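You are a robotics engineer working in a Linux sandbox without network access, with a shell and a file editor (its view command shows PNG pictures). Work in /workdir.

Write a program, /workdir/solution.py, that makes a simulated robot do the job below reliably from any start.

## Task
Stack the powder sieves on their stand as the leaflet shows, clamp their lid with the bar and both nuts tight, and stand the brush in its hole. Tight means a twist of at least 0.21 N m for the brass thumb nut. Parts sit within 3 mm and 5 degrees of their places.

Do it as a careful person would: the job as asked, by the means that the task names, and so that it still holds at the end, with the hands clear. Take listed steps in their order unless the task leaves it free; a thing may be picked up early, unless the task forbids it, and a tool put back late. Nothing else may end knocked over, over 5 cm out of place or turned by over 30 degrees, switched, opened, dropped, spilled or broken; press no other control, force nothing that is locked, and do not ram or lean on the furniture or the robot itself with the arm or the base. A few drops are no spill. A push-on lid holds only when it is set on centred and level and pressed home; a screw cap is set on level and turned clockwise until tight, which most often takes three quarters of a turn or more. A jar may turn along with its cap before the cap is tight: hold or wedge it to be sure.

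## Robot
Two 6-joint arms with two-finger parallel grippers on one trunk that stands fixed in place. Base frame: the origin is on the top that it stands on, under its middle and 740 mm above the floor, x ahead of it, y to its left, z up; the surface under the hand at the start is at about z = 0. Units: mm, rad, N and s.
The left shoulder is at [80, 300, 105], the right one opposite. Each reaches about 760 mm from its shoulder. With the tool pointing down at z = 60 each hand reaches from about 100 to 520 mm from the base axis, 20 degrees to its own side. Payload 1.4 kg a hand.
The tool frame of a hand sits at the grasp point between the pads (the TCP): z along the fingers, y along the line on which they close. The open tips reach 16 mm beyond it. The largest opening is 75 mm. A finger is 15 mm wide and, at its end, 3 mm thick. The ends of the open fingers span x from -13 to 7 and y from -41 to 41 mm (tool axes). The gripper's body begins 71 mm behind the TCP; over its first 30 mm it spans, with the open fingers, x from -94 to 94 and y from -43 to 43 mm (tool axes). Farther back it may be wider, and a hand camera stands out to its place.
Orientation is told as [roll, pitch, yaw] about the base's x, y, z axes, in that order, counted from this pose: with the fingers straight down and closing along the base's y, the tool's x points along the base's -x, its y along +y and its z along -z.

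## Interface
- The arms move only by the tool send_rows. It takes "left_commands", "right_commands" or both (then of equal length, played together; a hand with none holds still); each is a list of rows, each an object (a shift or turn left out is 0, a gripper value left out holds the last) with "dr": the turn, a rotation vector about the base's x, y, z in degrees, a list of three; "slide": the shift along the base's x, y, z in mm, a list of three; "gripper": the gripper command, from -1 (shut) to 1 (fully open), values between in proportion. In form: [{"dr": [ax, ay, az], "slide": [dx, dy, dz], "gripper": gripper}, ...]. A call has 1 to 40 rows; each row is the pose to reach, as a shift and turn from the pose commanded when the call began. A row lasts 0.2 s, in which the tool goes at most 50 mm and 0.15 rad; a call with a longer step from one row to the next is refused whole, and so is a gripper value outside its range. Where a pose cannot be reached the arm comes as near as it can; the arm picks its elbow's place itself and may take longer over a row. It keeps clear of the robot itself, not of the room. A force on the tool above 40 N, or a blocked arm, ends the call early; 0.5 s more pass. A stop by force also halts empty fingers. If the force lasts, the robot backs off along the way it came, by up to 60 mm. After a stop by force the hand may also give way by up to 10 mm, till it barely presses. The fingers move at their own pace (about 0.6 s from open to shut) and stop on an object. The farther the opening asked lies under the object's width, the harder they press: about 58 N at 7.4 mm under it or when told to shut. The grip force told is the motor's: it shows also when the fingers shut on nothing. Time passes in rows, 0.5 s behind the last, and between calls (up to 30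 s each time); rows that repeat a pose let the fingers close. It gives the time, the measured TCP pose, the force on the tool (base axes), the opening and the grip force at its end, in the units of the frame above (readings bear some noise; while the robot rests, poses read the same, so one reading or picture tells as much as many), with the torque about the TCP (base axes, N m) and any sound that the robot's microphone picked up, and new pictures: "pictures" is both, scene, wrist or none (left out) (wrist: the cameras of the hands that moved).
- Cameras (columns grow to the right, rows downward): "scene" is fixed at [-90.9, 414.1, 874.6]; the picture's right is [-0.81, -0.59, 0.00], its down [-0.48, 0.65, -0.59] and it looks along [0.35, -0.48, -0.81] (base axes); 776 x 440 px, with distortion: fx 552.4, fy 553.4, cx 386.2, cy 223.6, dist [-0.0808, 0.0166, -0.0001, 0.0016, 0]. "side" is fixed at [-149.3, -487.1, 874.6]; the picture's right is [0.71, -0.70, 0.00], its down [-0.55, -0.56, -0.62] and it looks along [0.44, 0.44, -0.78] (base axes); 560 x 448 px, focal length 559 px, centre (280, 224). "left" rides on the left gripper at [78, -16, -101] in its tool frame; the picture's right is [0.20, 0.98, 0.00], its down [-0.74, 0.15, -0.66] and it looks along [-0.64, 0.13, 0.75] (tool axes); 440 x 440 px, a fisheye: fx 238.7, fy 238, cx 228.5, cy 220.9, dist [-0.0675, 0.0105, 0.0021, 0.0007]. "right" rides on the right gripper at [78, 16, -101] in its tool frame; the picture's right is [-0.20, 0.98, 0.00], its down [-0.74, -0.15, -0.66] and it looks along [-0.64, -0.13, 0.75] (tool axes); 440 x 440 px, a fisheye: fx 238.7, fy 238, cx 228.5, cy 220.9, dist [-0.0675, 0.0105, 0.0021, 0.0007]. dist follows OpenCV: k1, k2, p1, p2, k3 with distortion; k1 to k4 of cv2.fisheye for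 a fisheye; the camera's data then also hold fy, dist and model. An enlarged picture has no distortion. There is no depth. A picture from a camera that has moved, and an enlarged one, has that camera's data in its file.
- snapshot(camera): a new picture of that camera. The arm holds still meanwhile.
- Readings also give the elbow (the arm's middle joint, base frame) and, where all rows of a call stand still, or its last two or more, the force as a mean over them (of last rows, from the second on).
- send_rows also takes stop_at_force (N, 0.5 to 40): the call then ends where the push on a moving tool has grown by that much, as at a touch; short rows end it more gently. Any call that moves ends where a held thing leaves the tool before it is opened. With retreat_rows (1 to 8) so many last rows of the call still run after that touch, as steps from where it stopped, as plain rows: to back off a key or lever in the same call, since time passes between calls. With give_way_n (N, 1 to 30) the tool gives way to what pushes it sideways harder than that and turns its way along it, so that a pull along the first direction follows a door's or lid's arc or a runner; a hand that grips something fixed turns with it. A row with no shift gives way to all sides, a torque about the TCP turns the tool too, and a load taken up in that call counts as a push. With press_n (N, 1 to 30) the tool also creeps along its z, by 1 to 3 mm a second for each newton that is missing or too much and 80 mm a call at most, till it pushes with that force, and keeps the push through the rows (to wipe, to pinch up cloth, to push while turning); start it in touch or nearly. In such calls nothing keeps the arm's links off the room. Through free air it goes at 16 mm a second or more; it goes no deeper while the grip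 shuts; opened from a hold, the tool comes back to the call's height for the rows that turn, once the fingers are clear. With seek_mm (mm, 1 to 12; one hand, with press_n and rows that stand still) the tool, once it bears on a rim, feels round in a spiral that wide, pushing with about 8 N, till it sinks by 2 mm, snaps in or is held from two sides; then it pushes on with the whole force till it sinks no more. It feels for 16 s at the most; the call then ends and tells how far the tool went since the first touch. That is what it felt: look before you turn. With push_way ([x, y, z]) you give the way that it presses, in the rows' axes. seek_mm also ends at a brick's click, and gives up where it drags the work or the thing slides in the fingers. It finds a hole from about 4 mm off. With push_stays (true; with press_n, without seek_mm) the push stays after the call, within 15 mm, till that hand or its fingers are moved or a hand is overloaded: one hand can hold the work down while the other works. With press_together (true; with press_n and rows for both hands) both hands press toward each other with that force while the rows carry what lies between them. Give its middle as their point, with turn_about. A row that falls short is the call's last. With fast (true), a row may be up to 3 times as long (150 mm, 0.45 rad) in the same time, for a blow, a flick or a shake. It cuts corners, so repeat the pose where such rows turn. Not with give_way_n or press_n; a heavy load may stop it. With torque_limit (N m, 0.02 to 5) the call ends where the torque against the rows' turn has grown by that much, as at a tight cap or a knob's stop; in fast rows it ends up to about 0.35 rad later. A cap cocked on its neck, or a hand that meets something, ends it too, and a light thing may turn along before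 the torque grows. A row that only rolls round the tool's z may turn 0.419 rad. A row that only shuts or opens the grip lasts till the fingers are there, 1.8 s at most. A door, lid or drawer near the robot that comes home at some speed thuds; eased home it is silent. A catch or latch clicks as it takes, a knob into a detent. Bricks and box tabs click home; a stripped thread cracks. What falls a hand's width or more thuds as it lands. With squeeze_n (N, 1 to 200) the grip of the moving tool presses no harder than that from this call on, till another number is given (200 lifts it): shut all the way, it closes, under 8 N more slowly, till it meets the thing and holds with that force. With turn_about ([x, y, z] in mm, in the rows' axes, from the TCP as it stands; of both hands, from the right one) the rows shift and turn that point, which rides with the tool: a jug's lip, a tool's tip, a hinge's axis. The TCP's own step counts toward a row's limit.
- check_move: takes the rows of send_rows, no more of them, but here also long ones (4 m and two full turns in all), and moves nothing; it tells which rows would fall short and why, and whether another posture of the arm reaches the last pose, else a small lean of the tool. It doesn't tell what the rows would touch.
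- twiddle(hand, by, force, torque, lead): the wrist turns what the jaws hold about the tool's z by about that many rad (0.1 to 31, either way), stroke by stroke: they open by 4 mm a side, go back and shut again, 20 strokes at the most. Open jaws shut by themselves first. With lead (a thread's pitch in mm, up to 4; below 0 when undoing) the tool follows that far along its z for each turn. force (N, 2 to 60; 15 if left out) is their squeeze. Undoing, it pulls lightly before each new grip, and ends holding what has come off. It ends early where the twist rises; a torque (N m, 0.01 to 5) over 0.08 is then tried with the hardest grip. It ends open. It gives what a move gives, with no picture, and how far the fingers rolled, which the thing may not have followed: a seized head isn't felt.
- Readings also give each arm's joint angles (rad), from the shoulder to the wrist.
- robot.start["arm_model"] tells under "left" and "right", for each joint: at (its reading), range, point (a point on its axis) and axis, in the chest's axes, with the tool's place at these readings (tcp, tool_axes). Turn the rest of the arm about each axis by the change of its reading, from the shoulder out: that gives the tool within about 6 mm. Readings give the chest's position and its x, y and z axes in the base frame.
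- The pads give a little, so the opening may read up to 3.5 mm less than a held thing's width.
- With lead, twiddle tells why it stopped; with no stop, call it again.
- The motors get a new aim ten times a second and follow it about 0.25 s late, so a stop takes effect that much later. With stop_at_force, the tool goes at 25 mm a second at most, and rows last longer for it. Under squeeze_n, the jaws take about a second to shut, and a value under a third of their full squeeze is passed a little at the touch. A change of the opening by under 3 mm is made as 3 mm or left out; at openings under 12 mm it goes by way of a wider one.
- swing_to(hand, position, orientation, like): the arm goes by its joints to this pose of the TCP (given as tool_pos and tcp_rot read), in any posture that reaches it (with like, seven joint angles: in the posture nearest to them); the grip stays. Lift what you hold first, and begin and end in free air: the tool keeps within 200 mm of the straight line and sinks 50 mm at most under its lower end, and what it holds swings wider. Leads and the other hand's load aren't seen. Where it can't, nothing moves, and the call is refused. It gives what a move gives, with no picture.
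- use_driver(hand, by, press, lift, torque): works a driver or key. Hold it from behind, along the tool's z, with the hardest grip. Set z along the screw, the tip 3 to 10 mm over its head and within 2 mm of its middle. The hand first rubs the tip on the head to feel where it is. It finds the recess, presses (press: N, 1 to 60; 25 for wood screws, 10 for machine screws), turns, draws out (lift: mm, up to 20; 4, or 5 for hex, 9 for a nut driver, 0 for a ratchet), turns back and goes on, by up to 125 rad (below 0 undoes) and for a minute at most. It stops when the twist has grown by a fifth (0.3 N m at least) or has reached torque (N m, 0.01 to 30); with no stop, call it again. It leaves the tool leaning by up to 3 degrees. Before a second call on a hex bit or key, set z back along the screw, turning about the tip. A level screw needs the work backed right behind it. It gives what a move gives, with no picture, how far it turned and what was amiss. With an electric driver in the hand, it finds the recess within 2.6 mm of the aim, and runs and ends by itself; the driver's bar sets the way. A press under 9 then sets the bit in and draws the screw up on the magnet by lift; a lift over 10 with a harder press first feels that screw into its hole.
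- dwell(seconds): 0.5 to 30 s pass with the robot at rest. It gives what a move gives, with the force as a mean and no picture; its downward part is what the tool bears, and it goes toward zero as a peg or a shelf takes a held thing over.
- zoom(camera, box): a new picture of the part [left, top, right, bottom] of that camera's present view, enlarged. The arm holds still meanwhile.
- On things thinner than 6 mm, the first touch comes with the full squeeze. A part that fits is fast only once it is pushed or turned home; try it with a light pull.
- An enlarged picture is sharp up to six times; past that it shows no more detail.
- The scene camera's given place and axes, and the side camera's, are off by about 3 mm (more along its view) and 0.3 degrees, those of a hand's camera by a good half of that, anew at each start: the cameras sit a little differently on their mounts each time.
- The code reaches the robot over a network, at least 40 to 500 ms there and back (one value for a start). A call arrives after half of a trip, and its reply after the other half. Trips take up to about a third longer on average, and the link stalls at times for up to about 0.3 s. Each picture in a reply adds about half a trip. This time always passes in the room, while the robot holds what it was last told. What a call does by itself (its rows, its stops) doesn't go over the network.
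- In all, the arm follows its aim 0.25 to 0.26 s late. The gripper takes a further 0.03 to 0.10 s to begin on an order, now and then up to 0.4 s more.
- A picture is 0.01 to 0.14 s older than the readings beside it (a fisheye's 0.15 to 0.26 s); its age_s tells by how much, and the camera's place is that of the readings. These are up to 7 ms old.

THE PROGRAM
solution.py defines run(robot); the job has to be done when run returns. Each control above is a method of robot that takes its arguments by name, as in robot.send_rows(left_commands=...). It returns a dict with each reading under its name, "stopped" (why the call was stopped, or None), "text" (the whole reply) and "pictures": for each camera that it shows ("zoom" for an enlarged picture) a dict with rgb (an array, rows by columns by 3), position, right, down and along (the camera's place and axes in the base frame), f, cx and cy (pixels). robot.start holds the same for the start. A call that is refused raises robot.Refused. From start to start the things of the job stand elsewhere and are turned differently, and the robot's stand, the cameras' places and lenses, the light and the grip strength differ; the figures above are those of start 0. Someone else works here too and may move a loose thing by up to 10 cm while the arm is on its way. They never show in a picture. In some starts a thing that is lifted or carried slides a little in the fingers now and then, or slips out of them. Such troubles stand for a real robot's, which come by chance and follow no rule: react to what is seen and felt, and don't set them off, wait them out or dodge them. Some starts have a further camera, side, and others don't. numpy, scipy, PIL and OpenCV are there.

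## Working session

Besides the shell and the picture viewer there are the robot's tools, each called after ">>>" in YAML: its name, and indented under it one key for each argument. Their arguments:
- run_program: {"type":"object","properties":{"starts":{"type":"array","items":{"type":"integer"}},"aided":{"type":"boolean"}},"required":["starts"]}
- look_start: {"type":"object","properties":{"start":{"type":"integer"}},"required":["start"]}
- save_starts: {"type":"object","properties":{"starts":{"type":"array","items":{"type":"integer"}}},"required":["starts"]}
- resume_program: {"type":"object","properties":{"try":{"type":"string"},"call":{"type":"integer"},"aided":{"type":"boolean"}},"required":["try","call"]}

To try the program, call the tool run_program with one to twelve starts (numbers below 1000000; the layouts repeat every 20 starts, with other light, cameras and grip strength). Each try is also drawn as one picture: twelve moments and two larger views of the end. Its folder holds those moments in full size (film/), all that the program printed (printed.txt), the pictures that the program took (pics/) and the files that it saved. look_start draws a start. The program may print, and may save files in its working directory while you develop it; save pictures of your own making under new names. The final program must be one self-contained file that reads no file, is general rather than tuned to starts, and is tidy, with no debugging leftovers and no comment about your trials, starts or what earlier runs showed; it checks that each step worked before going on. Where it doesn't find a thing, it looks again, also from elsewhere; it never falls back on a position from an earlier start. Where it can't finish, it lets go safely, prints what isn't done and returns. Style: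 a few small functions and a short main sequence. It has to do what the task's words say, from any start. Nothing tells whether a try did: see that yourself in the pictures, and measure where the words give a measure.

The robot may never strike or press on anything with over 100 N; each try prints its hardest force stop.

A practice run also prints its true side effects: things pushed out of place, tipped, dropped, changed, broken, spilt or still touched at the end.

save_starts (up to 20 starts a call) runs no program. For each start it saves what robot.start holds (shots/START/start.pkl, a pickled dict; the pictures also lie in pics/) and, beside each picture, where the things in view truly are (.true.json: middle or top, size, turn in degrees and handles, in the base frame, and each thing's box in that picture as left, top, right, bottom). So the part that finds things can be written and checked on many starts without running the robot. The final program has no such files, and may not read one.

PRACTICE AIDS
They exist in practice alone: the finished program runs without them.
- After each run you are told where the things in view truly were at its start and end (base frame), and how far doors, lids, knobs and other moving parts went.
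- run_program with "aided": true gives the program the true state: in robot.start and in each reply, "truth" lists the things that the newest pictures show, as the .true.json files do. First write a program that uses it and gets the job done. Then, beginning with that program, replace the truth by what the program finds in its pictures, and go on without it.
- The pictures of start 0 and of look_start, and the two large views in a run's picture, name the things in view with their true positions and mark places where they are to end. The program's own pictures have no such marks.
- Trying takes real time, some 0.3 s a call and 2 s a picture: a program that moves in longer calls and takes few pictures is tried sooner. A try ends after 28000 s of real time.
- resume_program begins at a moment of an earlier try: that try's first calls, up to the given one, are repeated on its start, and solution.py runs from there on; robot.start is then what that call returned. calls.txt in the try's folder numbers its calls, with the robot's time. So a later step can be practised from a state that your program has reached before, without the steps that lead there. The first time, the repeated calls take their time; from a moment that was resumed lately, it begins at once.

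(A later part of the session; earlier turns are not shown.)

```bash
cd /workdir; cat src/1_geometry.py src/2_vision.py
```

```text
"""Stack the powder sieves, clamp their lid with the bar and both nuts, and stand the brush in its hole.

Places are given in the stand's frame: the origin lies on the table under the seat, y runs along the two
rods and z is up. Each arm learns its joint errors from its camera's views of the stand, and each grasp
and placement is measured with that camera just before it is made.
"""
from collections import ChainMap, namedtuple
from contextlib import suppress
from functools import lru_cache
from itertools import islice, permutations, product

import cv2
import numpy as np
from numpy.linalg import inv, norm
from scipy.optimize import least_squares, linear_sum_assignment
from scipy.spatial import cKDTree
from scipy.spatial.transform import Rotation

X, Y, Z = np.eye(3)
CHANCE = np.random.default_rng(0)
DOWN = np.diag([-1.0, 1.0, -1.0])
BOARD_TOP, PLATE_TOP, ROD_TOP, RODS = 12.0, 32.0, 223.0, (55.0, -55.0)
SEAT, PITCH, THREAD_TOP, CLAMPED, BRUSH_HOLE = 34.0, 20.0, 215.0, 208.0, (-22.0, -88.0, 18.0)


class Trouble(Exception):
    """A step did not work out."""


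class NoWay(Trouble):
    """A move cannot be made, and was not begun."""


# ---------------------------------------------------------------- geometry

def pose(place=(0, 0, 0), axes=np.eye(3)):
    T = np.eye(4)
    T[:3, :3], T[:3, 3] = axes, place
    return T


def rot(vector):
    return Rotation.from_rotvec(vector).as_matrix()


def rotvec(axes):
    return Rotation.from_matrix(np.reshape(axes, (-1, 3, 3))).as_rotvec().reshape(np.shape(axes)[:-1])


def turn(axis, degrees):
    return pose(axes=rot(np.asarray(axis, float) * np.radians(degrees)))


def moved(x):
    return pose(x[:3], rot(x[3:]))


def lift(height):
    return pose(Z * height)


def apply(T, points):
    return np.asarray(points, float) @ T[:3, :3].T + T[:3, 3]


def unit(v):
    return v / np.maximum(norm(v, axis=-1, keepdims=True), 1e-9)


def difference(A, B):
    """The shift and turn that lead from pose B to pose A."""
    return np.concatenate([A[..., :3, 3] - B[..., :3, 3],
                           rotvec(A[..., :3, :3] @ np.swapaxes(B[..., :3, :3], -1, -2))], -1)


def tilt(T):
    return np.degrees(np.arccos(np.clip(T[2, 2], -1, 1)))


def hand_pose(place, yaw, lean):
    """A tool pose; with a positive lean the fingers point away from the camera's side."""
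    return pose(place) @ turn(Z, yaw) @ turn(Y, -lean) @ pose(axes=DOWN)


def path(corners, step):
    """Evenly spaced points along a line through the corners, and its direction at each."""
    corners = np.array(corners, float)
    lengths = np.r_[0, np.cumsum(norm(np.diff(corners, axis=0), axis=1))]
    at = np.linspace(0, lengths[-1], 2 * max(len(corners) // 4 + 2, int(lengths[-1] / step)) + 1)
    points = np.stack([np.interp(at, lengths, c) for c in corners.T], 1)
    return points[1::2], unit(points[2::2] - points[:-2:2])


def bearings(degrees):
    return np.c_[np.cos(np.radians(degrees)), np.sin(np.radians(degrees))]


class Prism(namedtuple('Prism', 'x y a b r foot top sides', defaults=[64])):
    """An upright solid whose outline is a rectangle with half sizes a and b and corners of radius r."""

    def rim(self, z):
        ways = bearings((np.arange(self.sides + 1) + 0.5) * 360 / self.sides)
        corners = self[:2] + np.sign(ways) * (self.a - self.r, self.b - self.r) + self.r * ways
        return np.c_[corners, [z] * len(ways)]

    def flanks(self, eye):
        """The two upright lines that bound it as seen from the eye."""
        if abs(eye[0] - self.x) < self.a + 5 and abs(eye[1] - self.y) < self.b + 5:
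            return []
        foot, top = self.rim(self.foot), self.rim(self.top)
        aside = np.angle((foot - eye) @ (1, 1j, 0) / complex(self.x - eye[0], self.y - eye[1]))
        return [(foot[i], top[i]) for i in (aside.argmin(), aside.argmax())]

    def hides(self, points, eye):
        x, y, a, b, r, foot, top, sides = self
        faces = np.vstack([np.pad(bearings(np.arange(0, 180, 15)), ((0, 0), (0, 1))), Z])
        half = np.r_[abs(faces[:-1]) @ (a - r, b - r, 0) + r * np.cos(np.pi / sides), (top - foot) / 2] - 0.3
        rates = (eye - points) @ faces.T + 1e-9
        middle, spread = ((x, y, (foot + top) / 2) - points) @ faces.T / rates, half / abs(rates)
        return np.maximum((middle - spread).max(1), 0) < np.minimum((middle + spread).min(1), 1)

    def distance(self, points):
        def outside(u, v):
            return np.where((u > 0) & (v > 0), np.hypot(u, v), np.maximum(u, v))

        x, y, z = np.moveaxis(points, -1, 0)
        aside = outside(abs(x - self.x) - self.a + self.r, abs(y - self.y) - self.b + self.r) - self.r
        return outside(aside, np.maximum(self.foot - z, z - self.top))


def drum(r, foot, top, x=0, y=0, sides=64):
    return Prism(x, y, r, r, r, foot, top, sides)


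def ring(r, z, x=0, y=0):
    return drum(r, z, z, x, y).rim(z)


class Shape:
    """Prisms and the lines that show on them. Blanks take up room and hide things, but are not looked for.

    Where the share `sure` of its outline is found in a picture, it is taken to be there.
    """

    def __init__(self, solids, lines=(), blanks=(), step=2.0, sure=0.5):
        self.outlined, self.solids, self.step, self.sure = solids, [*solids, *blanks], step, sure
        rims = [solid.rim(z) for solid in solids for z in (solid.foot, solid.top)]
        self.lines = [path(corners, step) for corners in [*rims, *lines]]
        self.points = np.vstack([points for points, _ in self.lines])

    def edges(self, eye):
        """Points and directions of the edges that show from the eye."""
        flanks = [path(ends, self.step) for solid in self.outlined for ends in solid.flanks(eye)]
        points, ways = map(np.vstack, zip(*self.lines, *flanks))
        seen = ~np.any([solid.hides(points, eye) for solid in self.solids] + [np.zeros(len(points))], 0)
        return points[seen], ways[seen]

    def distance(self, points):
        return np.min([solid.distance(points) for solid in self.solids], 0)


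@lru_cache
def stand_shape(*load):
    """The stand with these prisms on it."""
    rods = [drum(3.9, PLATE_TOP, ROD_TOP - 1.1, y=y) for y in RODS]
    lines = [ring(r, z, y=y) for y in RODS for r, z in ((3.9, 201), (2.8, ROD_TOP))]
    lines += [ring(6.3, PLATE_TOP, *BRUSH_HOLE[:2]), ring(28, PLATE_TOP)]
    lines += [] if load else [ring(28, 39.5), ring(25, 39.5)]
    return Shape([PLATE, *rods], lines, [drum(28, PLATE_TOP, 39.5), *load])


BOARD, PLATE = Prism(70, -15, 160, 315, 0, -999, BOARD_TOP), Prism(0, -15, 45, 95, 5, BOARD_TOP, PLATE_TOP)
SIEVE = Shape([drum(28, 6, 26)], [ring(25, 26)], sure=0.6)
LID = Shape([drum(27.9, 5.8, 8.8), drum(9.9, 9.8, 24.9)], [ring(27, 10)], [drum(23.5, 0, 6), drum(26.8, 6, 10)], sure=0.52)
NUT = Shape([drum(14, 5, 16, sides=12), drum(8.4, 0.3, 5.5)], [ring(4.2, 16)], step=1, sure=0.55)
BAR = Shape([Prism(0, 0, 70, 12, 5, 0.4, 7.9)], [ring(4.9, 7.9, x) for x in RODS] * 3, step=1.5, sure=0.66)
BRUSH = Shape([drum(5.9, 24, 61), drum(6.4, 61, 73)], [ring(6.1, 97)],
              [drum(5.9, 0, 24), drum(6.1, 73, 97), drum(7.6, 83, 93)], step=1.5, sure=0.5)
FINGERS = Shape([], [np.array(ends) * (1, k, 1) for k in (-1, 1) for ends in (
    [(-8.8, 37.5, 12), (-37.3, 37.5, -28)], [(-3, 37.5, 14.8), (5, 37.5, 14.8)],
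    [(7, 40.3, 12), (7, 42.25, -4)], [(7, 43.55, -10), (7, 57.6, -45)])], step=1)

# How a part is taken: a spot on it and where that lies in the tool's frame, the openings for letting go and
# holding, the openings that tell of a hold, and the tool's leans and yaws against the part.
Grip = namedtuple('Grip', 'spot point free hold gaps leans yaws')
ROUND = range(-180, 180, 15)
FROM_WITHIN = Grip((0, 0, 26), (-3, 0, 1.5), 24, 46, (30, 42), (5, 12, 20, 28, 35), ROUND)
BY_WALL = [Grip((0, y, 26), (-4, 0, 6), 28, 0, (1.5, 13), (-30, -15, 0, 20, 40), ROUND) for y in (-26, 26)]
BY_KNOB = Grip((0, 0, 21), (0, 0, 10), 42, 0, (15, 23), (-30, -20, 5, 15, 25, 30, 35, 40, 45), ROUND)
BY_FLATS = Grip((0, 0, 13), (0, 0, 10), 46, 0, (23, 30), (-25, 5, 25, 30, 35, 40), ROUND)
BY_SIDES = Grip((0, 0, 8.5), (0, 0, 10), 46, 0, (19, 27), (20, 35, 40, 45), (0, 180))
BY_HANDLE = Grip((0, 0, 46), (-1, 0, 11), 36, 0, (7, 17), (45, 50, 55), ROUND)

# How a part goes to its goal: the offsets that it passes, the height from which it is lowered, the tool's
# yaws there, the points that have to line up, the prisms that stand for it afterwards, and the tilt and offset that may stay.
Route = namedtuple('Route', 'goal way hover yaws keys prisms askew aside', defaults=[8, 5])
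FRONT, MIDDLE = range(-60, 61, 15), [(0, 0, 0)]


def from_above(*heights):
    return [(0, 0, z) for z in heights]


def onto_stack(level, *prisms):
    way = [(x, 0, 22) for x in (-135, -110, -85, -60, -30, 0)]
    return Route(lift(SEAT + PITCH * level), way, 9, FRONT, MIDDLE, prisms, askew=4, aside=1.2)


# A part: its shape, how far its turns are in doubt, a patch on it (x points to the eye) and that patch's colour
# against the board's, its grips (the first is for the route) and its route.
Part = namedtuple('Part', 'shape sway patch colour grips route')
WALLS = {'pan': (0.37, 0.38, 0.41), 'white': (0.68, 0.69, 0.71), 'blue': (0.05, 0.16, 0.39), 'yellow': (0.6, 0.45, 0.01),
         'green': (0.05, 0.28, 0.12), 'red': (0.38, 0.05, 0.03), 'black': (0.04, 0.04, 0.04)}
SIEVES, NUTS = tuple(WALLS), ('left nut', 'right nut')
PARTS = {name: Part(SIEVE, (0.06, 0.06, 0.01), ring(25, 21)[20:44], WALLS[name], [FROM_WITHIN, *BY_WALL],
                    onto_stack(k, drum(28, 40 + PITCH * k, 60 + PITCH * k))) for k, name in enumerate(SIEVES)}
PARTS['lid'] = Part(LID, (0.06, 0.06, 0.01), ring(6, 25), (0.29, 0.3, 0.33), [BY_KNOB], onto_stack(7, drum(28, 180, 184), drum(10, 184, 200)))
PARTS['bar'] = Part(BAR, (0.01, 0.04, 0.05), ring(8, 8), (0.73, 0.74, 0.77), [BY_SIDES], Route(
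    lift(200), from_above(70, 42, 33), 27, (-90, 90), [(x, 0, 0) for x in RODS], [Prism(0, 0, 12, 70, 5, 200, 208)]))
for nut, y in zip(NUTS, RODS):
    PARTS[nut] = Part(NUT, (0.05, 0.05, 0.15), ring(9, 16), (0.72, 0.55, 0.17), [BY_FLATS], Route(
        pose((0, y, THREAD_TOP)), from_above(60, 40, 18), 11, ROUND, MIDDLE, [drum(14, 210, 231, y=y)]))
PARTS['brush'] = Part(BRUSH, (0.04, 0.04, 0.01), path([(5.9, 0, 30), (5.9, 0, 58)], 2)[0], (0.5, 0.33, 0.19), [BY_HANDLE], Route(
    pose(BRUSH_HOLE), from_above(76, 51, 25), 18, ROUND, from_above(0, 70), [drum(8.5, 18, 115, *BRUSH_HOLE[:2])]))

# ---------------------------------------------------------------- seeing

class View:
    """A hand camera's picture together with the camera's pose."""

    def __init__(self, picture, camera):
        self.lens, self.camera, self.eye = picture, camera, camera[:3, 3]
        self.image = cv2.GaussianBlur(picture['rgb'].astype(np.float32), (0, 0), 0.7)
        self.directions, self.depth = None, np.pad(np.full(np.subtract(self.image.shape[:2], 8), 1e4, np.float32), 4)
        if picture.get('model') == 'fisheye':
            rows, columns = np.indices(self.depth.shape)
            self.depth[np.hypot(columns - picture['cx'], rows - picture['cy']) > picture['f'] * 0.98] = 0

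    def without(self, *clouds):
        """Leave out what lies behind these clouds of points."""
        for cloud in clouds:
            hull = cv2.convexHull(np.int32(np.clip(self.project(cloud), -3e4, 3e4)))
            cover = cv2.fillConvexPoly(np.full_like(self.depth, 1e4), hull, norm(cloud - self.eye, axis=1).min())
            self.depth = np.minimum(self.depth, cover)
        return self

    def project(self, points):
        x, y, z = np.moveaxis((np.asarray(points, float) - self.eye) @ self.camera[:3, :3], -1, 0)
        if self.lens.get('model') == 'fisheye':
            r = np.maximum(np.hypot(x, y), 1e-9)
            angle = np.arctan2(r, z)
            gain = angle * np.polyval([*self.lens['dist'][::-1], 1], angle ** 2) / r
        else:
            gain = 1 / np.maximum(z, 1e-3)
        return np.stack([self.lens['cx'] + self.lens['f'] * gain * x,
                         self.lens['cy'] + self.lens.get('fy', self.lens['f']) * gain * y], -1) - 0.5

    def shows(self, points):
        pixels = np.clip(self.project(points).round(), 0, np.subtract(self.depth.shape[::-1], 1)).astype(int)
        return self.depth[pixels[..., 1], pixels[..., 0]] > norm(points - self.eye, axis=-1)

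    def sample(self, pixels, image=None):
        return cv2.remap(self.image if image is None else image, np.float32(pixels), None, cv2.INTER_LINEAR,
                         borderMode=cv2.BORDER_REPLICATE)

    def outline(self, shape, T):
        """The shape's visible edge points, with their pixels, normals and weights in the picture."""
        points, ways = shape.edges(apply(inv(T), self.eye))
        points, ways = apply(T, points), ways @ T[:3, :3].T
        pixels = self.project(points)
        seen, along = self.shows(points), unit(self.project(points + 0.2 * ways) - pixels)
        weights = norm(np.cross(ways, unit(points - self.eye)), axis=1)[seen]
        return points[seen], pixels[seen], along[seen, ::-1] * (1, -1), weights / max(weights.sum(), 1)

    def edges_near(self, pixels, normals, reach):
        """Offsets and strengths of the picture's edges along each normal."""
        steps = np.arange(-reach - 2, reach + 3)
        track = pixels[:, None] + steps[:, None] * normals[:, None]
        aside = 1.5 * normals[:, None, ::-1] * (1, -1)
        left, right = self.sample(track + aside), self.sample(track - aside)
        colour = (left + right + self.sample(track)) / 3
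        slope = norm(colour[:, 2:] - colour[:, :-2], axis=2) / 2
        before, here, after = slope[:, :-2], slope[:, 1:-1], slope[:, 2:]
        straight = norm(left - right, axis=2)[:, 2:-2] < 1.5 * here
        peak = (here >= before) & (here > after) & (here > 1.2) & straight
        offsets = steps[2:-2] + peak * 0.5 * (before - after) / np.minimum(before - 2 * here + after, -1e-9)
        return offsets, peak * here / (here + 1 + 0.015 * colour[:, 2:-2].mean(2))

    def fit(self, shape, T, slack, frame=None, start=None, reaches=(12, 8, 5, 3, 2, 2)):
        """Move the shape onto the picture's edges; gives its pose and the share of its outline that is found.

        The slack tells how far it is likely to be shifted along, and turned about, the axes of the frame.
        """
        frame, prior = T if frame is None else frame, np.array(slack, float) ** -2
        rest = inv(frame) @ T
        x = np.zeros(6) if start is None else difference(inv(frame) @ start @ inv(rest), pose())
        for reach in reaches:
            points, pixels, normals, weights = self.outline(shape, frame @ moved(x) @ rest)
            if len(points) < 20:
                return T, 0.0
            offsets, strengths = self.edges_near(pixels, normals, reach)
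            shift = np.stack([((self.project(points + 0.1 * a) - pixels) * normals).sum(1) * 10
                              for a in frame[:3, :3].T], 1)
            J, step = np.c_[shift, np.cross(apply(inv(frame), points) - x[:3], shift)], np.zeros(6)
            rows = np.arange(len(points))
            for width in reach * np.array([0.6, 0.45, 0.35, 0.3]):
                match = strengths * np.exp(-0.5 * ((offsets - (J @ step)[:, None]) / width) ** 2)
                best = match.argmax(1)
                weighed = 60 * J.T * weights * match[rows, best] / width ** 2
                step = np.linalg.solve(weighed @ J + np.diag(prior), weighed @ offsets[rows, best] - prior * x)
            x = x + step
        found = (strengths * np.exp(-0.5 * (offsets - (J @ step)[:, None]) ** 2)).max(1) @ weights
        return frame @ moved(x) @ rest, found - 0.004 * prior @ x ** 2

    def edge_field(self):
        """The edges' doubled direction at each pixel, of length 1 where they are clear."""
        if self.directions is None:
            field = ((cv2.Sobel(self.image, -1, 1, 0) + 1j * cv2.Sobel(self.image, -1, 0, 1)) ** 2).sum(2)
            field *= (self.depth > 90) / (abs(field) + (8 + 0.12 * self.image.mean(2)) ** 2)
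            self.directions = cv2.GaussianBlur(np.float32(np.dstack([field.real, field.imag])), (0, 0), 1.5)
        return self.directions

    def scan(self, shape, poses):
        """How well the worst half of the shape's outline matches the picture at each of these poses."""
        eyes = unit(np.einsum('nij,ni->nj', poses[:, :3, :3], self.eye - poses[:, :3, 3]))
        aspects, members = np.unique(np.round(4 * eyes) @ (1, 16, 256), return_index=True, return_inverse=True)[1:]
        scores = np.zeros(len(poses))
        for i, first in enumerate(aspects):
            points, ways = shape.edges(300 * eyes[first])
            T, every = poses[members == i], 1 + len(points) // 50
            pixels, ahead = (self.project(p[::every] @ np.swapaxes(T[:, :3, :3], 1, 2) + T[:, None, :3, 3])
                             for p in (points, points + ways))
            match = (self.sample(pixels, self.edge_field()) @ (1, -1j) * (unit(ahead - pixels) @ (1j, -1)) ** 2).real
            halves = (points - points.mean(0))[::every] @ np.transpose([X, -X, Y, -Y]) > 0
            scores[members == i] = (match @ halves / np.maximum(halves.sum(0), 1)).min(1)
        return scores

    def slide(self, shape, T, reach):
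        """Swing the shape about the eye, by so many millimetres at most, to where its outline matches best."""
        points, pixels, normals, weights = self.outline(shape, T)
        if len(points) < 20:
            return T
        middle = points.mean(0)
        reach = min(80, int(reach * self.lens['f'] / norm(middle - self.eye)))
        field = np.pad(self.edge_field(), ((reach, reach), (reach, reach), (0, 0)))
        doubled = np.float32(np.c_[normals[:, 0] ** 2 - normals[:, 1] ** 2, 2 * normals.prod(1)] * weights[:, None])
        every = 1 + len(points) // 150
        score = sum(field[y:y + 2 * reach + 1, x:x + 2 * reach + 1] @ way
                    for (x, y), way in zip(pixels[::every].round().astype(int), doubled[::every]))
        shift = np.array(np.unravel_index(score.argmax(), score.shape))[::-1] - reach
        across = np.linalg.svd([middle - self.eye])[2][1:]
        aside = np.linalg.solve((self.project(middle + across) - self.project(middle)).T, shift) @ across
        swing = rot(np.cross(unit(middle - self.eye), aside) / norm(middle - self.eye))
        return pose(self.eye - swing @ self.eye, swing) @ T

    def search(self, shape, T, slack, frame=None, tries=8):
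        """The best of several fits that start from different poses within the slack."""
        frame = T if frame is None else frame
        best = self.fit(shape, T, slack, frame)
        for x in np.vstack([np.zeros(6), CHANCE.normal(0, 0.8, (tries, 6)) * slack]):
            start = self.slide(shape, frame @ moved(x) @ inv(frame) @ T, 2 * max(slack))
            best = max(best, self.fit(shape, T, slack, frame, start), key=lambda found: found[1])
            if best[1] > 0.75:
                break
        return best

    def tint(self, part, T, white):
        """The colour of the part's patch against the given white."""
        x, y, _ = apply(inv(T), self.eye)
        pixels = self.project(apply(T @ turn(Z, np.degrees(np.arctan2(y, x))), part.patch))
        return np.percentile(self.sample(pixels[None])[0], 35, axis=0) / white

    def mesh(self, T):
        """How patterned the floor of a sieve at T is: above 0 for a mesh, below 0 for sheet metal."""
        eye, floor = apply(inv(T), self.eye), np.vstack([ring(r, 7) for r in (5, 12, 19)])
        floor = apply(T, floor[norm((floor + (eye - floor) * 19 / (eye[2] - 7))[:, :2], axis=1) < 22])
        if len(floor) < 20 or self.shows(floor).mean() < 0.7:
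            return 0
        grey, scale = np.float32(self.lens['rgb'].mean(2)), self.lens['f'] / norm(eye)
        fine, coarse = (cv2.GaussianBlur(grey, (0, 0), size * scale) for size in (0.1, 0.7))
        grain = cv2.GaussianBlur(abs(fine - coarse) / (coarse + 10), (0, 0), scale)
        return np.log(np.median(self.sample(self.project(floor)[None], grain)) / 0.022 + 0.01)
```

```bash
cd /workdir; cat src/3_arm.py src/4_room.py
```

```text
# ---------------------------------------------------------------- the arms

FRICTION = np.array([1.5, 1.5, 2.5, 6, 8, 8]) * 1e-3
FINGER_RIM = [(7, 16, 3), (7, -6, 5), (7, -52, 24), (7, -66, 24), (-94, -66, 24), (-94, -55, 24), (-60, -42, 19),
              (-44, -28, 14), (-25, -8, 6), (-6, 16, 3), (7, 16, 3)]


@lru_cache
def hand_parts(gap):
    """Points that outline each finger and the gripper's body."""
    fingers = [[[(x, k * (gap / 2 + outer * thick), z) for x, z, thick in FINGER_RIM] for outer in (0, 1)]
               + [[(7, k * (gap / 2 + 24), -53), (-90, k * (gap / 2 + 24), -53)]] for k in (-1, 1)]
    body = [[(x, y, z) for x, y in ((3, 42), (3, -42), (-90, -42), (-90, 42), (3, 42))] for z in (-68, -95)]
    return [np.array([p for rim in part for a, b in zip(rim, rim[1:]) for p in [a, *path([a, b], 7)[0]]])
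            for part in fingers + [body]]


def raised(q):
    """Joint angles that hold the hand high up on the same bearing."""
    return q * (1, 0, 0, 0, 1, 1) + (0, -0.35, 1.2, 1.3, 0, 0)


def command(motions, grip=None, **options):
    """Send each arm its poses as the motors tell them; tells whether a stop that was asked for ended the motion."""
    count = max(map(len, motions.values()))
    for first in range(0, count, 25):
        parts = {arm: (poses + poses[-1:] * count)[first:min(first + 25, count)] for arm, poses in motions.items()}
        reply = next(iter(parts)).robot.send_rows(**ChainMap(*(arm.rows(parts[arm], grip) for arm in parts)), **options)
        cut_short = reply['stopped'] or 'short' in reply['text'] and 'the arm fell short'
        for arm, poses in parts.items():
            arm.read(reply)
            arm.aim = arm.reading if cut_short else poses[-1]
        if cut_short and 'asked' not in cut_short:
            raise Trouble(cut_short)
        if cut_short:
            return True
    return False


class Arm:
    """One arm: its kinematics, corrected by what its camera has seen, and its motions."""

    def __init__(self, robot, side):
        self.robot, self.side, self.sign = robot, side, 1 if side == 'left' else -1
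        model, chest = robot.start['arm_model'][side], np.array(robot.start['chest position'])
        self.used = used = [i for i, axis in enumerate(model['axis']) if norm(axis) > 0.5]
        self.rest, self.limits = np.array(model['at'])[used], np.array(model['range'])[used].T
        self.pivots, self.axes = np.array(model['point'])[used] + chest, unit(np.array(model['axis'])[used])
        self.rest_tool = pose(model['tcp'] + chest, rot(rotvec(np.transpose(model['tool_axes']))))
        self.offsets, self.base = np.zeros(6), np.array([-270.0, -25.0, 0.0])
        self.sightings, self.bias, self.drift = [], np.zeros(6), pose()
        self.load, self.held, self.manner, self.trail = None, pose(), None, []
        self.other, self.white = None, np.array([205, 190, 165])
        self.read(robot.start)
        self.aim = self.reading
        self.lens = picture = robot.start['pictures'][side]
        axes = rot(rotvec(np.transpose([picture['right'], picture['down'], picture['along']])))
        self.mount = inv(self.reading) @ pose(picture['position'], axes)
        fingers, _ = View(picture, self.mount).fit(FINGERS, pose(), np.repeat([3, 0.001], 3), reaches=(8, 5, 3, 2))
        self.mount = inv(fingers) @ self.mount

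    def read(self, reply):
        axes = Rotation.from_euler('xyz', reply[self.side + '_tcp_rot']).as_matrix() @ DOWN
        self.reply, self.reading = reply, pose(reply[self.side + '_tool_pos'], axes)
        self.q = self.solve(self.reading, np.array(reply[self.side + '_joint angles'])[self.used])[0]
        self.gap, self.moment = reply[self.side + '_finger_gap'], reply[self.side + '_moment']

    def chain(self, q):
        """The tool's pose as the motors tell it, and each joint's place and axis."""
        T, pivots, axes = np.broadcast_to(np.eye(4), q.shape[:-1] + (4, 4)), [], []
        for i, (pivot, axis) in enumerate(zip(self.pivots, self.axes)):
            pivots.append(T[..., :3, :3] @ pivot + T[..., :3, 3])
            axes.append(T[..., :3, :3] @ axis)
            angle, cross = (q[..., i] - self.rest[i])[..., None, None], np.cross(np.eye(3), axis)
            screw = np.zeros((4, 4))
            screw[:3, :3], screw[:3, 3] = cross, -cross @ pivot
            T = T @ (np.eye(4) + np.sin(angle) * screw + (1 - np.cos(angle)) * screw @ screw)
        return T @ self.rest_tool, np.stack(pivots, -2), np.stack(axes, -2)

    def solve(self, T, q):
        for _ in range(40):
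            at, pivots, axes = self.chain(q)
            error = difference(T, at) * np.repeat([1, 200], 3)
            if abs(error).max() < 0.01:
                break
            J = np.concatenate([np.cross(axes, at[..., None, :3, 3] - pivots), 200 * axes], -1)
            step = np.linalg.solve(J @ np.swapaxes(J, -1, -2) + 20 * np.eye(6), J @ error[..., None])[..., 0]
            q = np.clip(q + step / np.maximum(1, abs(step).max(-1, keepdims=True) / 0.5),
                        self.limits[0] - 0.2, self.limits[1] + 0.2)
        return q, abs(error).max(-1) < 0.3

    def tool(self, q=None):
        """Where the tool truly is."""
        return self.drift @ pose(self.base) @ self.chain((self.q if q is None else q) + self.offsets)[0]

    def joints(self, T):
        """Joint readings that bring the tool to T, and how far they stay from their limits."""
        T = inv(self.drift @ pose(self.base)) @ np.asarray(T)
        q = np.tile(self.rest, T.shape[:-2] + (1,))
        wrist = T[..., :3, 3] - 170 * T[..., :3, 2] - 44 * T[..., :3, 0] - self.pivots[0]
        q[..., 0] = np.arctan2(wrist[..., 1], wrist[..., 0]) * self.axes[0, 2]
        q[..., 5] = np.clip(-difference(T, self.chain(q)[0])[..., 5] * -self.axes[5, 2], -2, 2)
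        q, reached = self.solve(T, q)
        q = q - self.offsets
        return q, np.where(reached, np.minimum(q - self.limits[0], self.limits[1] - q).min(-1), -1)

    def learn(self):
        """Refit the joint errors and the base's place, now that the camera has told where the tool is."""
        self.sightings.append((self.q, self.tool()))
        q, seen = map(np.array, zip(*self.sightings))

        def misfit(x):
            errors = difference(pose(x[6:]) @ self.chain(q + x[:6])[0], seen) / np.repeat([1.5, 0.005], 3)
            return np.r_[errors.ravel(), x[:6] / [0.05, 0.04, 0.04, 0.04, 0.04, 0.05], x[8] / 3]

        x = least_squares(misfit, np.r_[self.offsets, self.base], loss='soft_l1', f_scale=2).x
        self.offsets, self.base = x[:6], x[6:]
        self.drift = seen[-1] @ inv(self.tool()) @ self.drift

    def look(self, points=None, margin=0):
        """A picture of the hand's camera, enlarged on the points and a margin round them if any are given."""
        camera = self.tool() @ self.mount
        if points is None:
            picture = self.robot.snapshot(camera=self.side)['pictures'][self.side]
        else:
            size = self.lens['rgb'].shape[1::-1]
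            pixels = np.clip(View(self.lens, camera).project(points), 0, size)
            margin *= self.lens['f'] / norm(points - camera[:3, 3], axis=1).mean()
            middle, half = (pixels.min(0) + pixels.max(0)) / 2, max(np.ptp(pixels, axis=0).max() / 2 + margin, 30)
            box = np.clip([middle - half, middle + half], 0, size).astype(int)
            picture = self.robot.zoom(camera=self.side, box=box.ravel().tolist())['pictures']['zoom']
        hands = [apply(arm.tool(), part) for arm in (self, self.other) for part in hand_parts(round(arm.gap))]
        return View(picture, camera).without(*(part for part in hands if apply(inv(camera), part)[:, 2].max() > 50))

    def rows(self, poses, grip=None):
        """This arm's commands for these poses; a turn of more than half round is counted on."""
        rows, last = [], np.zeros(3)
        for shift, spin in difference(np.array(poses), self.aim).reshape(-1, 2, 3):
            last = min(spin, spin - 2 * np.pi * unit(spin), key=lambda spin: norm(spin - last))
            rows.append({'slide': shift.tolist(), 'dr': np.degrees(last).tolist()})
        if grip is not None:
            rows[0]['gripper'] = grip / 37.5 - 1
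        return {self.side + '_commands': rows}

    def track(self, corners, step=30):
        """Poses to command for a way through these joint angles, each joint led by its friction."""
        way, last = [], self.q
        lag = self.solve(self.aim, self.q)[0] - self.q - self.bias
        if norm(lag) > 0.025:
            way += list(self.q + self.bias + np.linspace(lag, 0 * lag, 2 + int(norm(lag) / 0.05))[1:])
        for q in corners:
            ends = self.chain(np.linspace(last, q, 5))[0]
            moves = difference(ends[1:], ends[:-1])
            count = 1 + int(4 * max(norm(moves[:, :3], axis=1).max() / step, norm(moves[:, 3:], axis=1).max() / 0.11))
            lead = FRICTION * np.clip((q - last) / 0.002, -1, 1)
            way += list(np.linspace(last, q, count + 1)[1:] + lead + self.bias)
            last = q
        return list(self.chain(np.clip(way + way[-1:], self.limits[0] + 0.005, self.limits[1] - 0.005))[0])

    def follow(self, corners, step=30, **options):
        return command({self: self.track(corners, step)}, **options)

    def settle(self, T, within=0.6, step=30, **options):
        """Go to T and work off what the soft joints leave over."""
        q, margin = self.joints(T)
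        if margin < 0:
            raise Trouble('out of reach')
        for _ in range(6):
            self.follow([q], step, **options)
            error = difference(self.tool(), T)
            if norm(error[:3]) < within and norm(error[3:]) < within / 60:
                break
            self.bias = np.clip(self.bias + 0.35 * (q - self.q), -0.05, 0.05)

    def glide(self, T, step, **options):
        """Go straight to T, by so many millimetres a row."""
        start = self.tool()
        move = difference(T, start)
        shares = np.linspace(0, 1, 2 + int(norm(move[:3]) / 15))[1:]
        q, margin = self.joints([pose(start[:3, 3] + k * move[:3], rot(k * move[3:]) @ start[:3, :3]) for k in shares])
        if margin.min() < 0:
            raise Trouble('out of reach')
        return self.follow(q, step, **options)

    def advance(self, way, within=1):
        """Go on to the last pose of this way, and keep the way in mind."""
        self.trail = list(way)
        self.settle(way[-1], within, 10)

    def back_out(self):
        way, self.trail = self.trail[::-1], []
        if way:
            self.follow(self.joints(way)[0], 10)

    def grip(self, gap):
        command({self: [self.aim] * 3}, gap)

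    def open(self, gap):
        if abs(self.gap - gap) > 4:
            self.grip(gap)

    def holds(self):
        return self.manner.gaps[0] < self.gap < self.manner.gaps[1]

    def body(self, q, gap, skip=()):
        """Balls that outline the hand, its load and the forearm at these joint angles."""
        T, pivots, _ = self.chain(q)
        camera, points = np.array([84, -17 * self.sign, -108]), list(hand_parts(round(gap)))
        if self.load and self.load not in skip:
            points.append(apply(self.held, PARTS[self.load].shape.points[::5]))
        balls = np.vstack([np.pad(np.vstack(points), ((0, 0), (0, 1))), [(*camera, 21)],
                           [(-44, 0, z, 33) for z in range(-100, -200, -20)],
                           [(*p, 7) for p in path([(-15, 0, -125), camera], 12)[0]]])
        hand = np.einsum('...ij,mj->...mi', T[..., :3, :3], balls[:, :3]) + T[..., None, :3, 3]
        links = np.moveaxis(np.vstack([np.linspace(pivots[..., i, :], pivots[..., i + 1, :], n)
                                       for i, n in ((2, 9), (3, 3))]), 0, -2)
        return np.concatenate([hand, links], -2), np.r_[balls[:, 3], [42] * 12], pivots

    def placed(self, q, gap, skip=()):
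        """The same balls where they truly are."""
        points, radii, _ = self.body(q + self.offsets, gap, skip)
        return apply(self.drift, points + self.base), radii

    def carrying(self, T):
        """The tool's pose that brings the held part to T."""
        return T @ inv(self.held)

    def beside(self, x, y, z, yaw, lean):
        """A tool pose that is given in the robot's frame as for the left arm."""
        return pose(self.base) @ hand_pose((x, y * self.sign, z), yaw * self.sign, lean)

    def home(self):
        return self.beside(300, 380, 280, 10, 35)

    def can_follow(self, corners):
        """The robot's own word on whether it can go this way."""
        poses = self.track(corners)
        return 'fall short' not in self.robot.check_move(**self.rows(poses[::-1][::1 + len(poses) // 40][::-1]))['text']

    def can_reach(self, *corners):
        return self.can_follow([raised(self.q), raised(corners[0]), *corners])


# ---------------------------------------------------------------- the room

FURNITURE = [(Shape([BOARD, *(Prism(0, y - 15, 999, 300, 0, 0, 120) for y in (-880, 880))], step=999), pose()),
             (Shape([Prism(100, 0, 100, 330, 0, -50, 285)], step=999), pose((246, 0, 0)) @ turn(Y, 20))]
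MOUNTS = Shape([drum(50, 0, 50), drum(42, 0, 130, -8), drum(45, 0, 300, -50),
                drum(58, 0, 110, 60, 300), drum(58, 0, 110, 60, -300)])


class Room:
    """The two arms, what stands where, and the ways between it."""

    def __init__(self, robot):
        self.arms = left, right = Arm(robot, 'left'), Arm(robot, 'right')
        left.other, right.other, self.robot = right, left, robot
        self.stand, self.stack, self.last_seen = pose(), [], None
        self.loose, self.things, self.looks = list(PARTS), {}, {}

    def lost(self):
        return [name for name in self.loose if name not in (*self.things, *(arm.load for arm in self.arms))]

    def route(self, name):
        """The part's route onto the stand as that stands now."""
        route = PARTS[name].route
        return route._replace(goal=self.stand @ route.goal, way=list(route.way @ self.stand[:3, :3].T))

    def solids(self, skip=()):
        things = [(PARTS[name].shape, T) for name, T in self.things.items() if name not in skip]
        return [(stand_shape(*self.stack), self.stand), *things]

    def clearances(self, arm, q, gap, skip=(), others=None):
        """The room between the arm at these joint angles and the table, each thing and the robot itself."""
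        points, radii = arm.placed(q, gap, skip)
        gaps = [points[..., 2]] + [shape.distance(apply(inv(T), points)) for shape, T in FURNITURE + self.solids(skip)]
        balls, sizes = arm.other.placed(arm.other.q if others is None else others, arm.other.gap, skip)
        gaps.append(np.min([cKDTree(balls[..., sizes == size, :].reshape(-1, 3)).query(points, 1, 0.05, 2, 160)[0]
                            - size - 25 for size in np.unique(sizes)], 0).clip(None, 999))
        mounts = MOUNTS.distance(points - arm.base)
        points, _, pivots = arm.body(q, gap, skip)
        hand, bone = points - pivots[..., 1:2, :], unit(pivots[..., 2:3, :] - pivots[..., 1:2, :])
        upper_arm = norm(hand - np.maximum((hand * bone).sum(-1, keepdims=True), 0) * bone, axis=-1) - 52
        upper_arm[..., -12:] = 999
        return (np.stack([*gaps, mounts, upper_arm], -2) - radii).min(-1) * ([1] * len(gaps) + [2, 3])

    def ease(self, arm, poses, gap, floor=0, **options):
        """How easily the hand follows each row of poses from each of them on; it needs most room where it comes in."""
        q, margin = arm.joints(poses)
        room, good = np.zeros(margin.shape), np.minimum(margin, margin[:, -1:]) > 0
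        if good.any():
            gaps = self.clearances(arm, q[good], gap, **options)
            room[good] = np.minimum(gaps.min(1), gaps[:, 0] - floor)
        onward = np.minimum.accumulate(np.minimum(120 * margin, room + 5)[:, ::-1], 1)[:, ::-1]
        return np.minimum(onward, 0.4 * room + 5)

    def ways(self, arm, ends, wish):
        """Free ways between two sets of joint angles, the shortest first, with so much room to spare."""
        spare = self.clearances(arm, ends, arm.gap)
        wishes = wish + np.eye(spare.shape[1])[0] * (100 if self.lost() else 38)

        def roomy(q):
            near_ends = (spare[:, None] + 20 * norm(q - ends[:, None], axis=2, keepdims=True)).min(0)
            return (self.clearances(arm, q, arm.gap) > np.minimum(wishes, near_ends) - 2).all(1)

        @lru_cache(None)
        def free(i, j):
            q = np.linspace(stops[i], stops[j], 4 + int(abs(stops[i] - stops[j]).max() / 0.04))
            return all(roomy(q[k::4]).all() for k in (2, 0, 1, 3))

        near = ends[0] + CHANCE.uniform(-1, 2, (90, 1)).clip(0, 1) * (ends[1] - ends[0])
        pull = CHANCE.uniform(0, 1.1, (len(near), 1)) * CHANCE.uniform(0.6, 1.2, near.shape)
        stops = (near + pull * (raised(near) - near) + CHANCE.normal(0, 0.08, near.shape)).clip(*arm.limits + [[0.05], [-0.05]])
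        stops = np.vstack([ends, raised(ends), stops[roomy(stops)]])
        lengths = norm(stops[:, None] - stops, axis=2)
        pairs = sorted(permutations(range(len(stops)), 2), key=lambda ij: lengths[(0, *ij), (*ij, 1)].sum())
        for i, j in islice(((i, j) for i, j in pairs if free(0, i) and free(j, 1)), 300):
            if free(i, j):
                yield stops[[i, j, 1]]

    def travel(self, arm, T):
        """Bring the tool to T; the tighter the way, the slower."""
        arm.drift = pose()
        goal, margin = arm.joints(T)
        if min(self.clearances(arm, goal, arm.gap).min(), margin) < 0 or not arm.can_reach(goal):
            raise NoWay('there is no room for the hand')
        for wish in (25, 25, 15, 8):
            for way in islice(self.ways(arm, np.array([arm.q, goal]), wish), 8):
                if arm.can_follow(way):
                    return arm.follow(way, wish + 5)
        raise NoWay('there is no free way')

    def park(self, *arms):
        """Bring the hands out of the way; one that is hemmed in goes after the other."""
        for excused, arm in product((NoWay, ()), arms):
            arm.drift = pose()
            if norm((arm.tool() - arm.home())[:3, 3]) > 30:
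                with suppress(excused):
                    self.travel(arm, arm.home())
```

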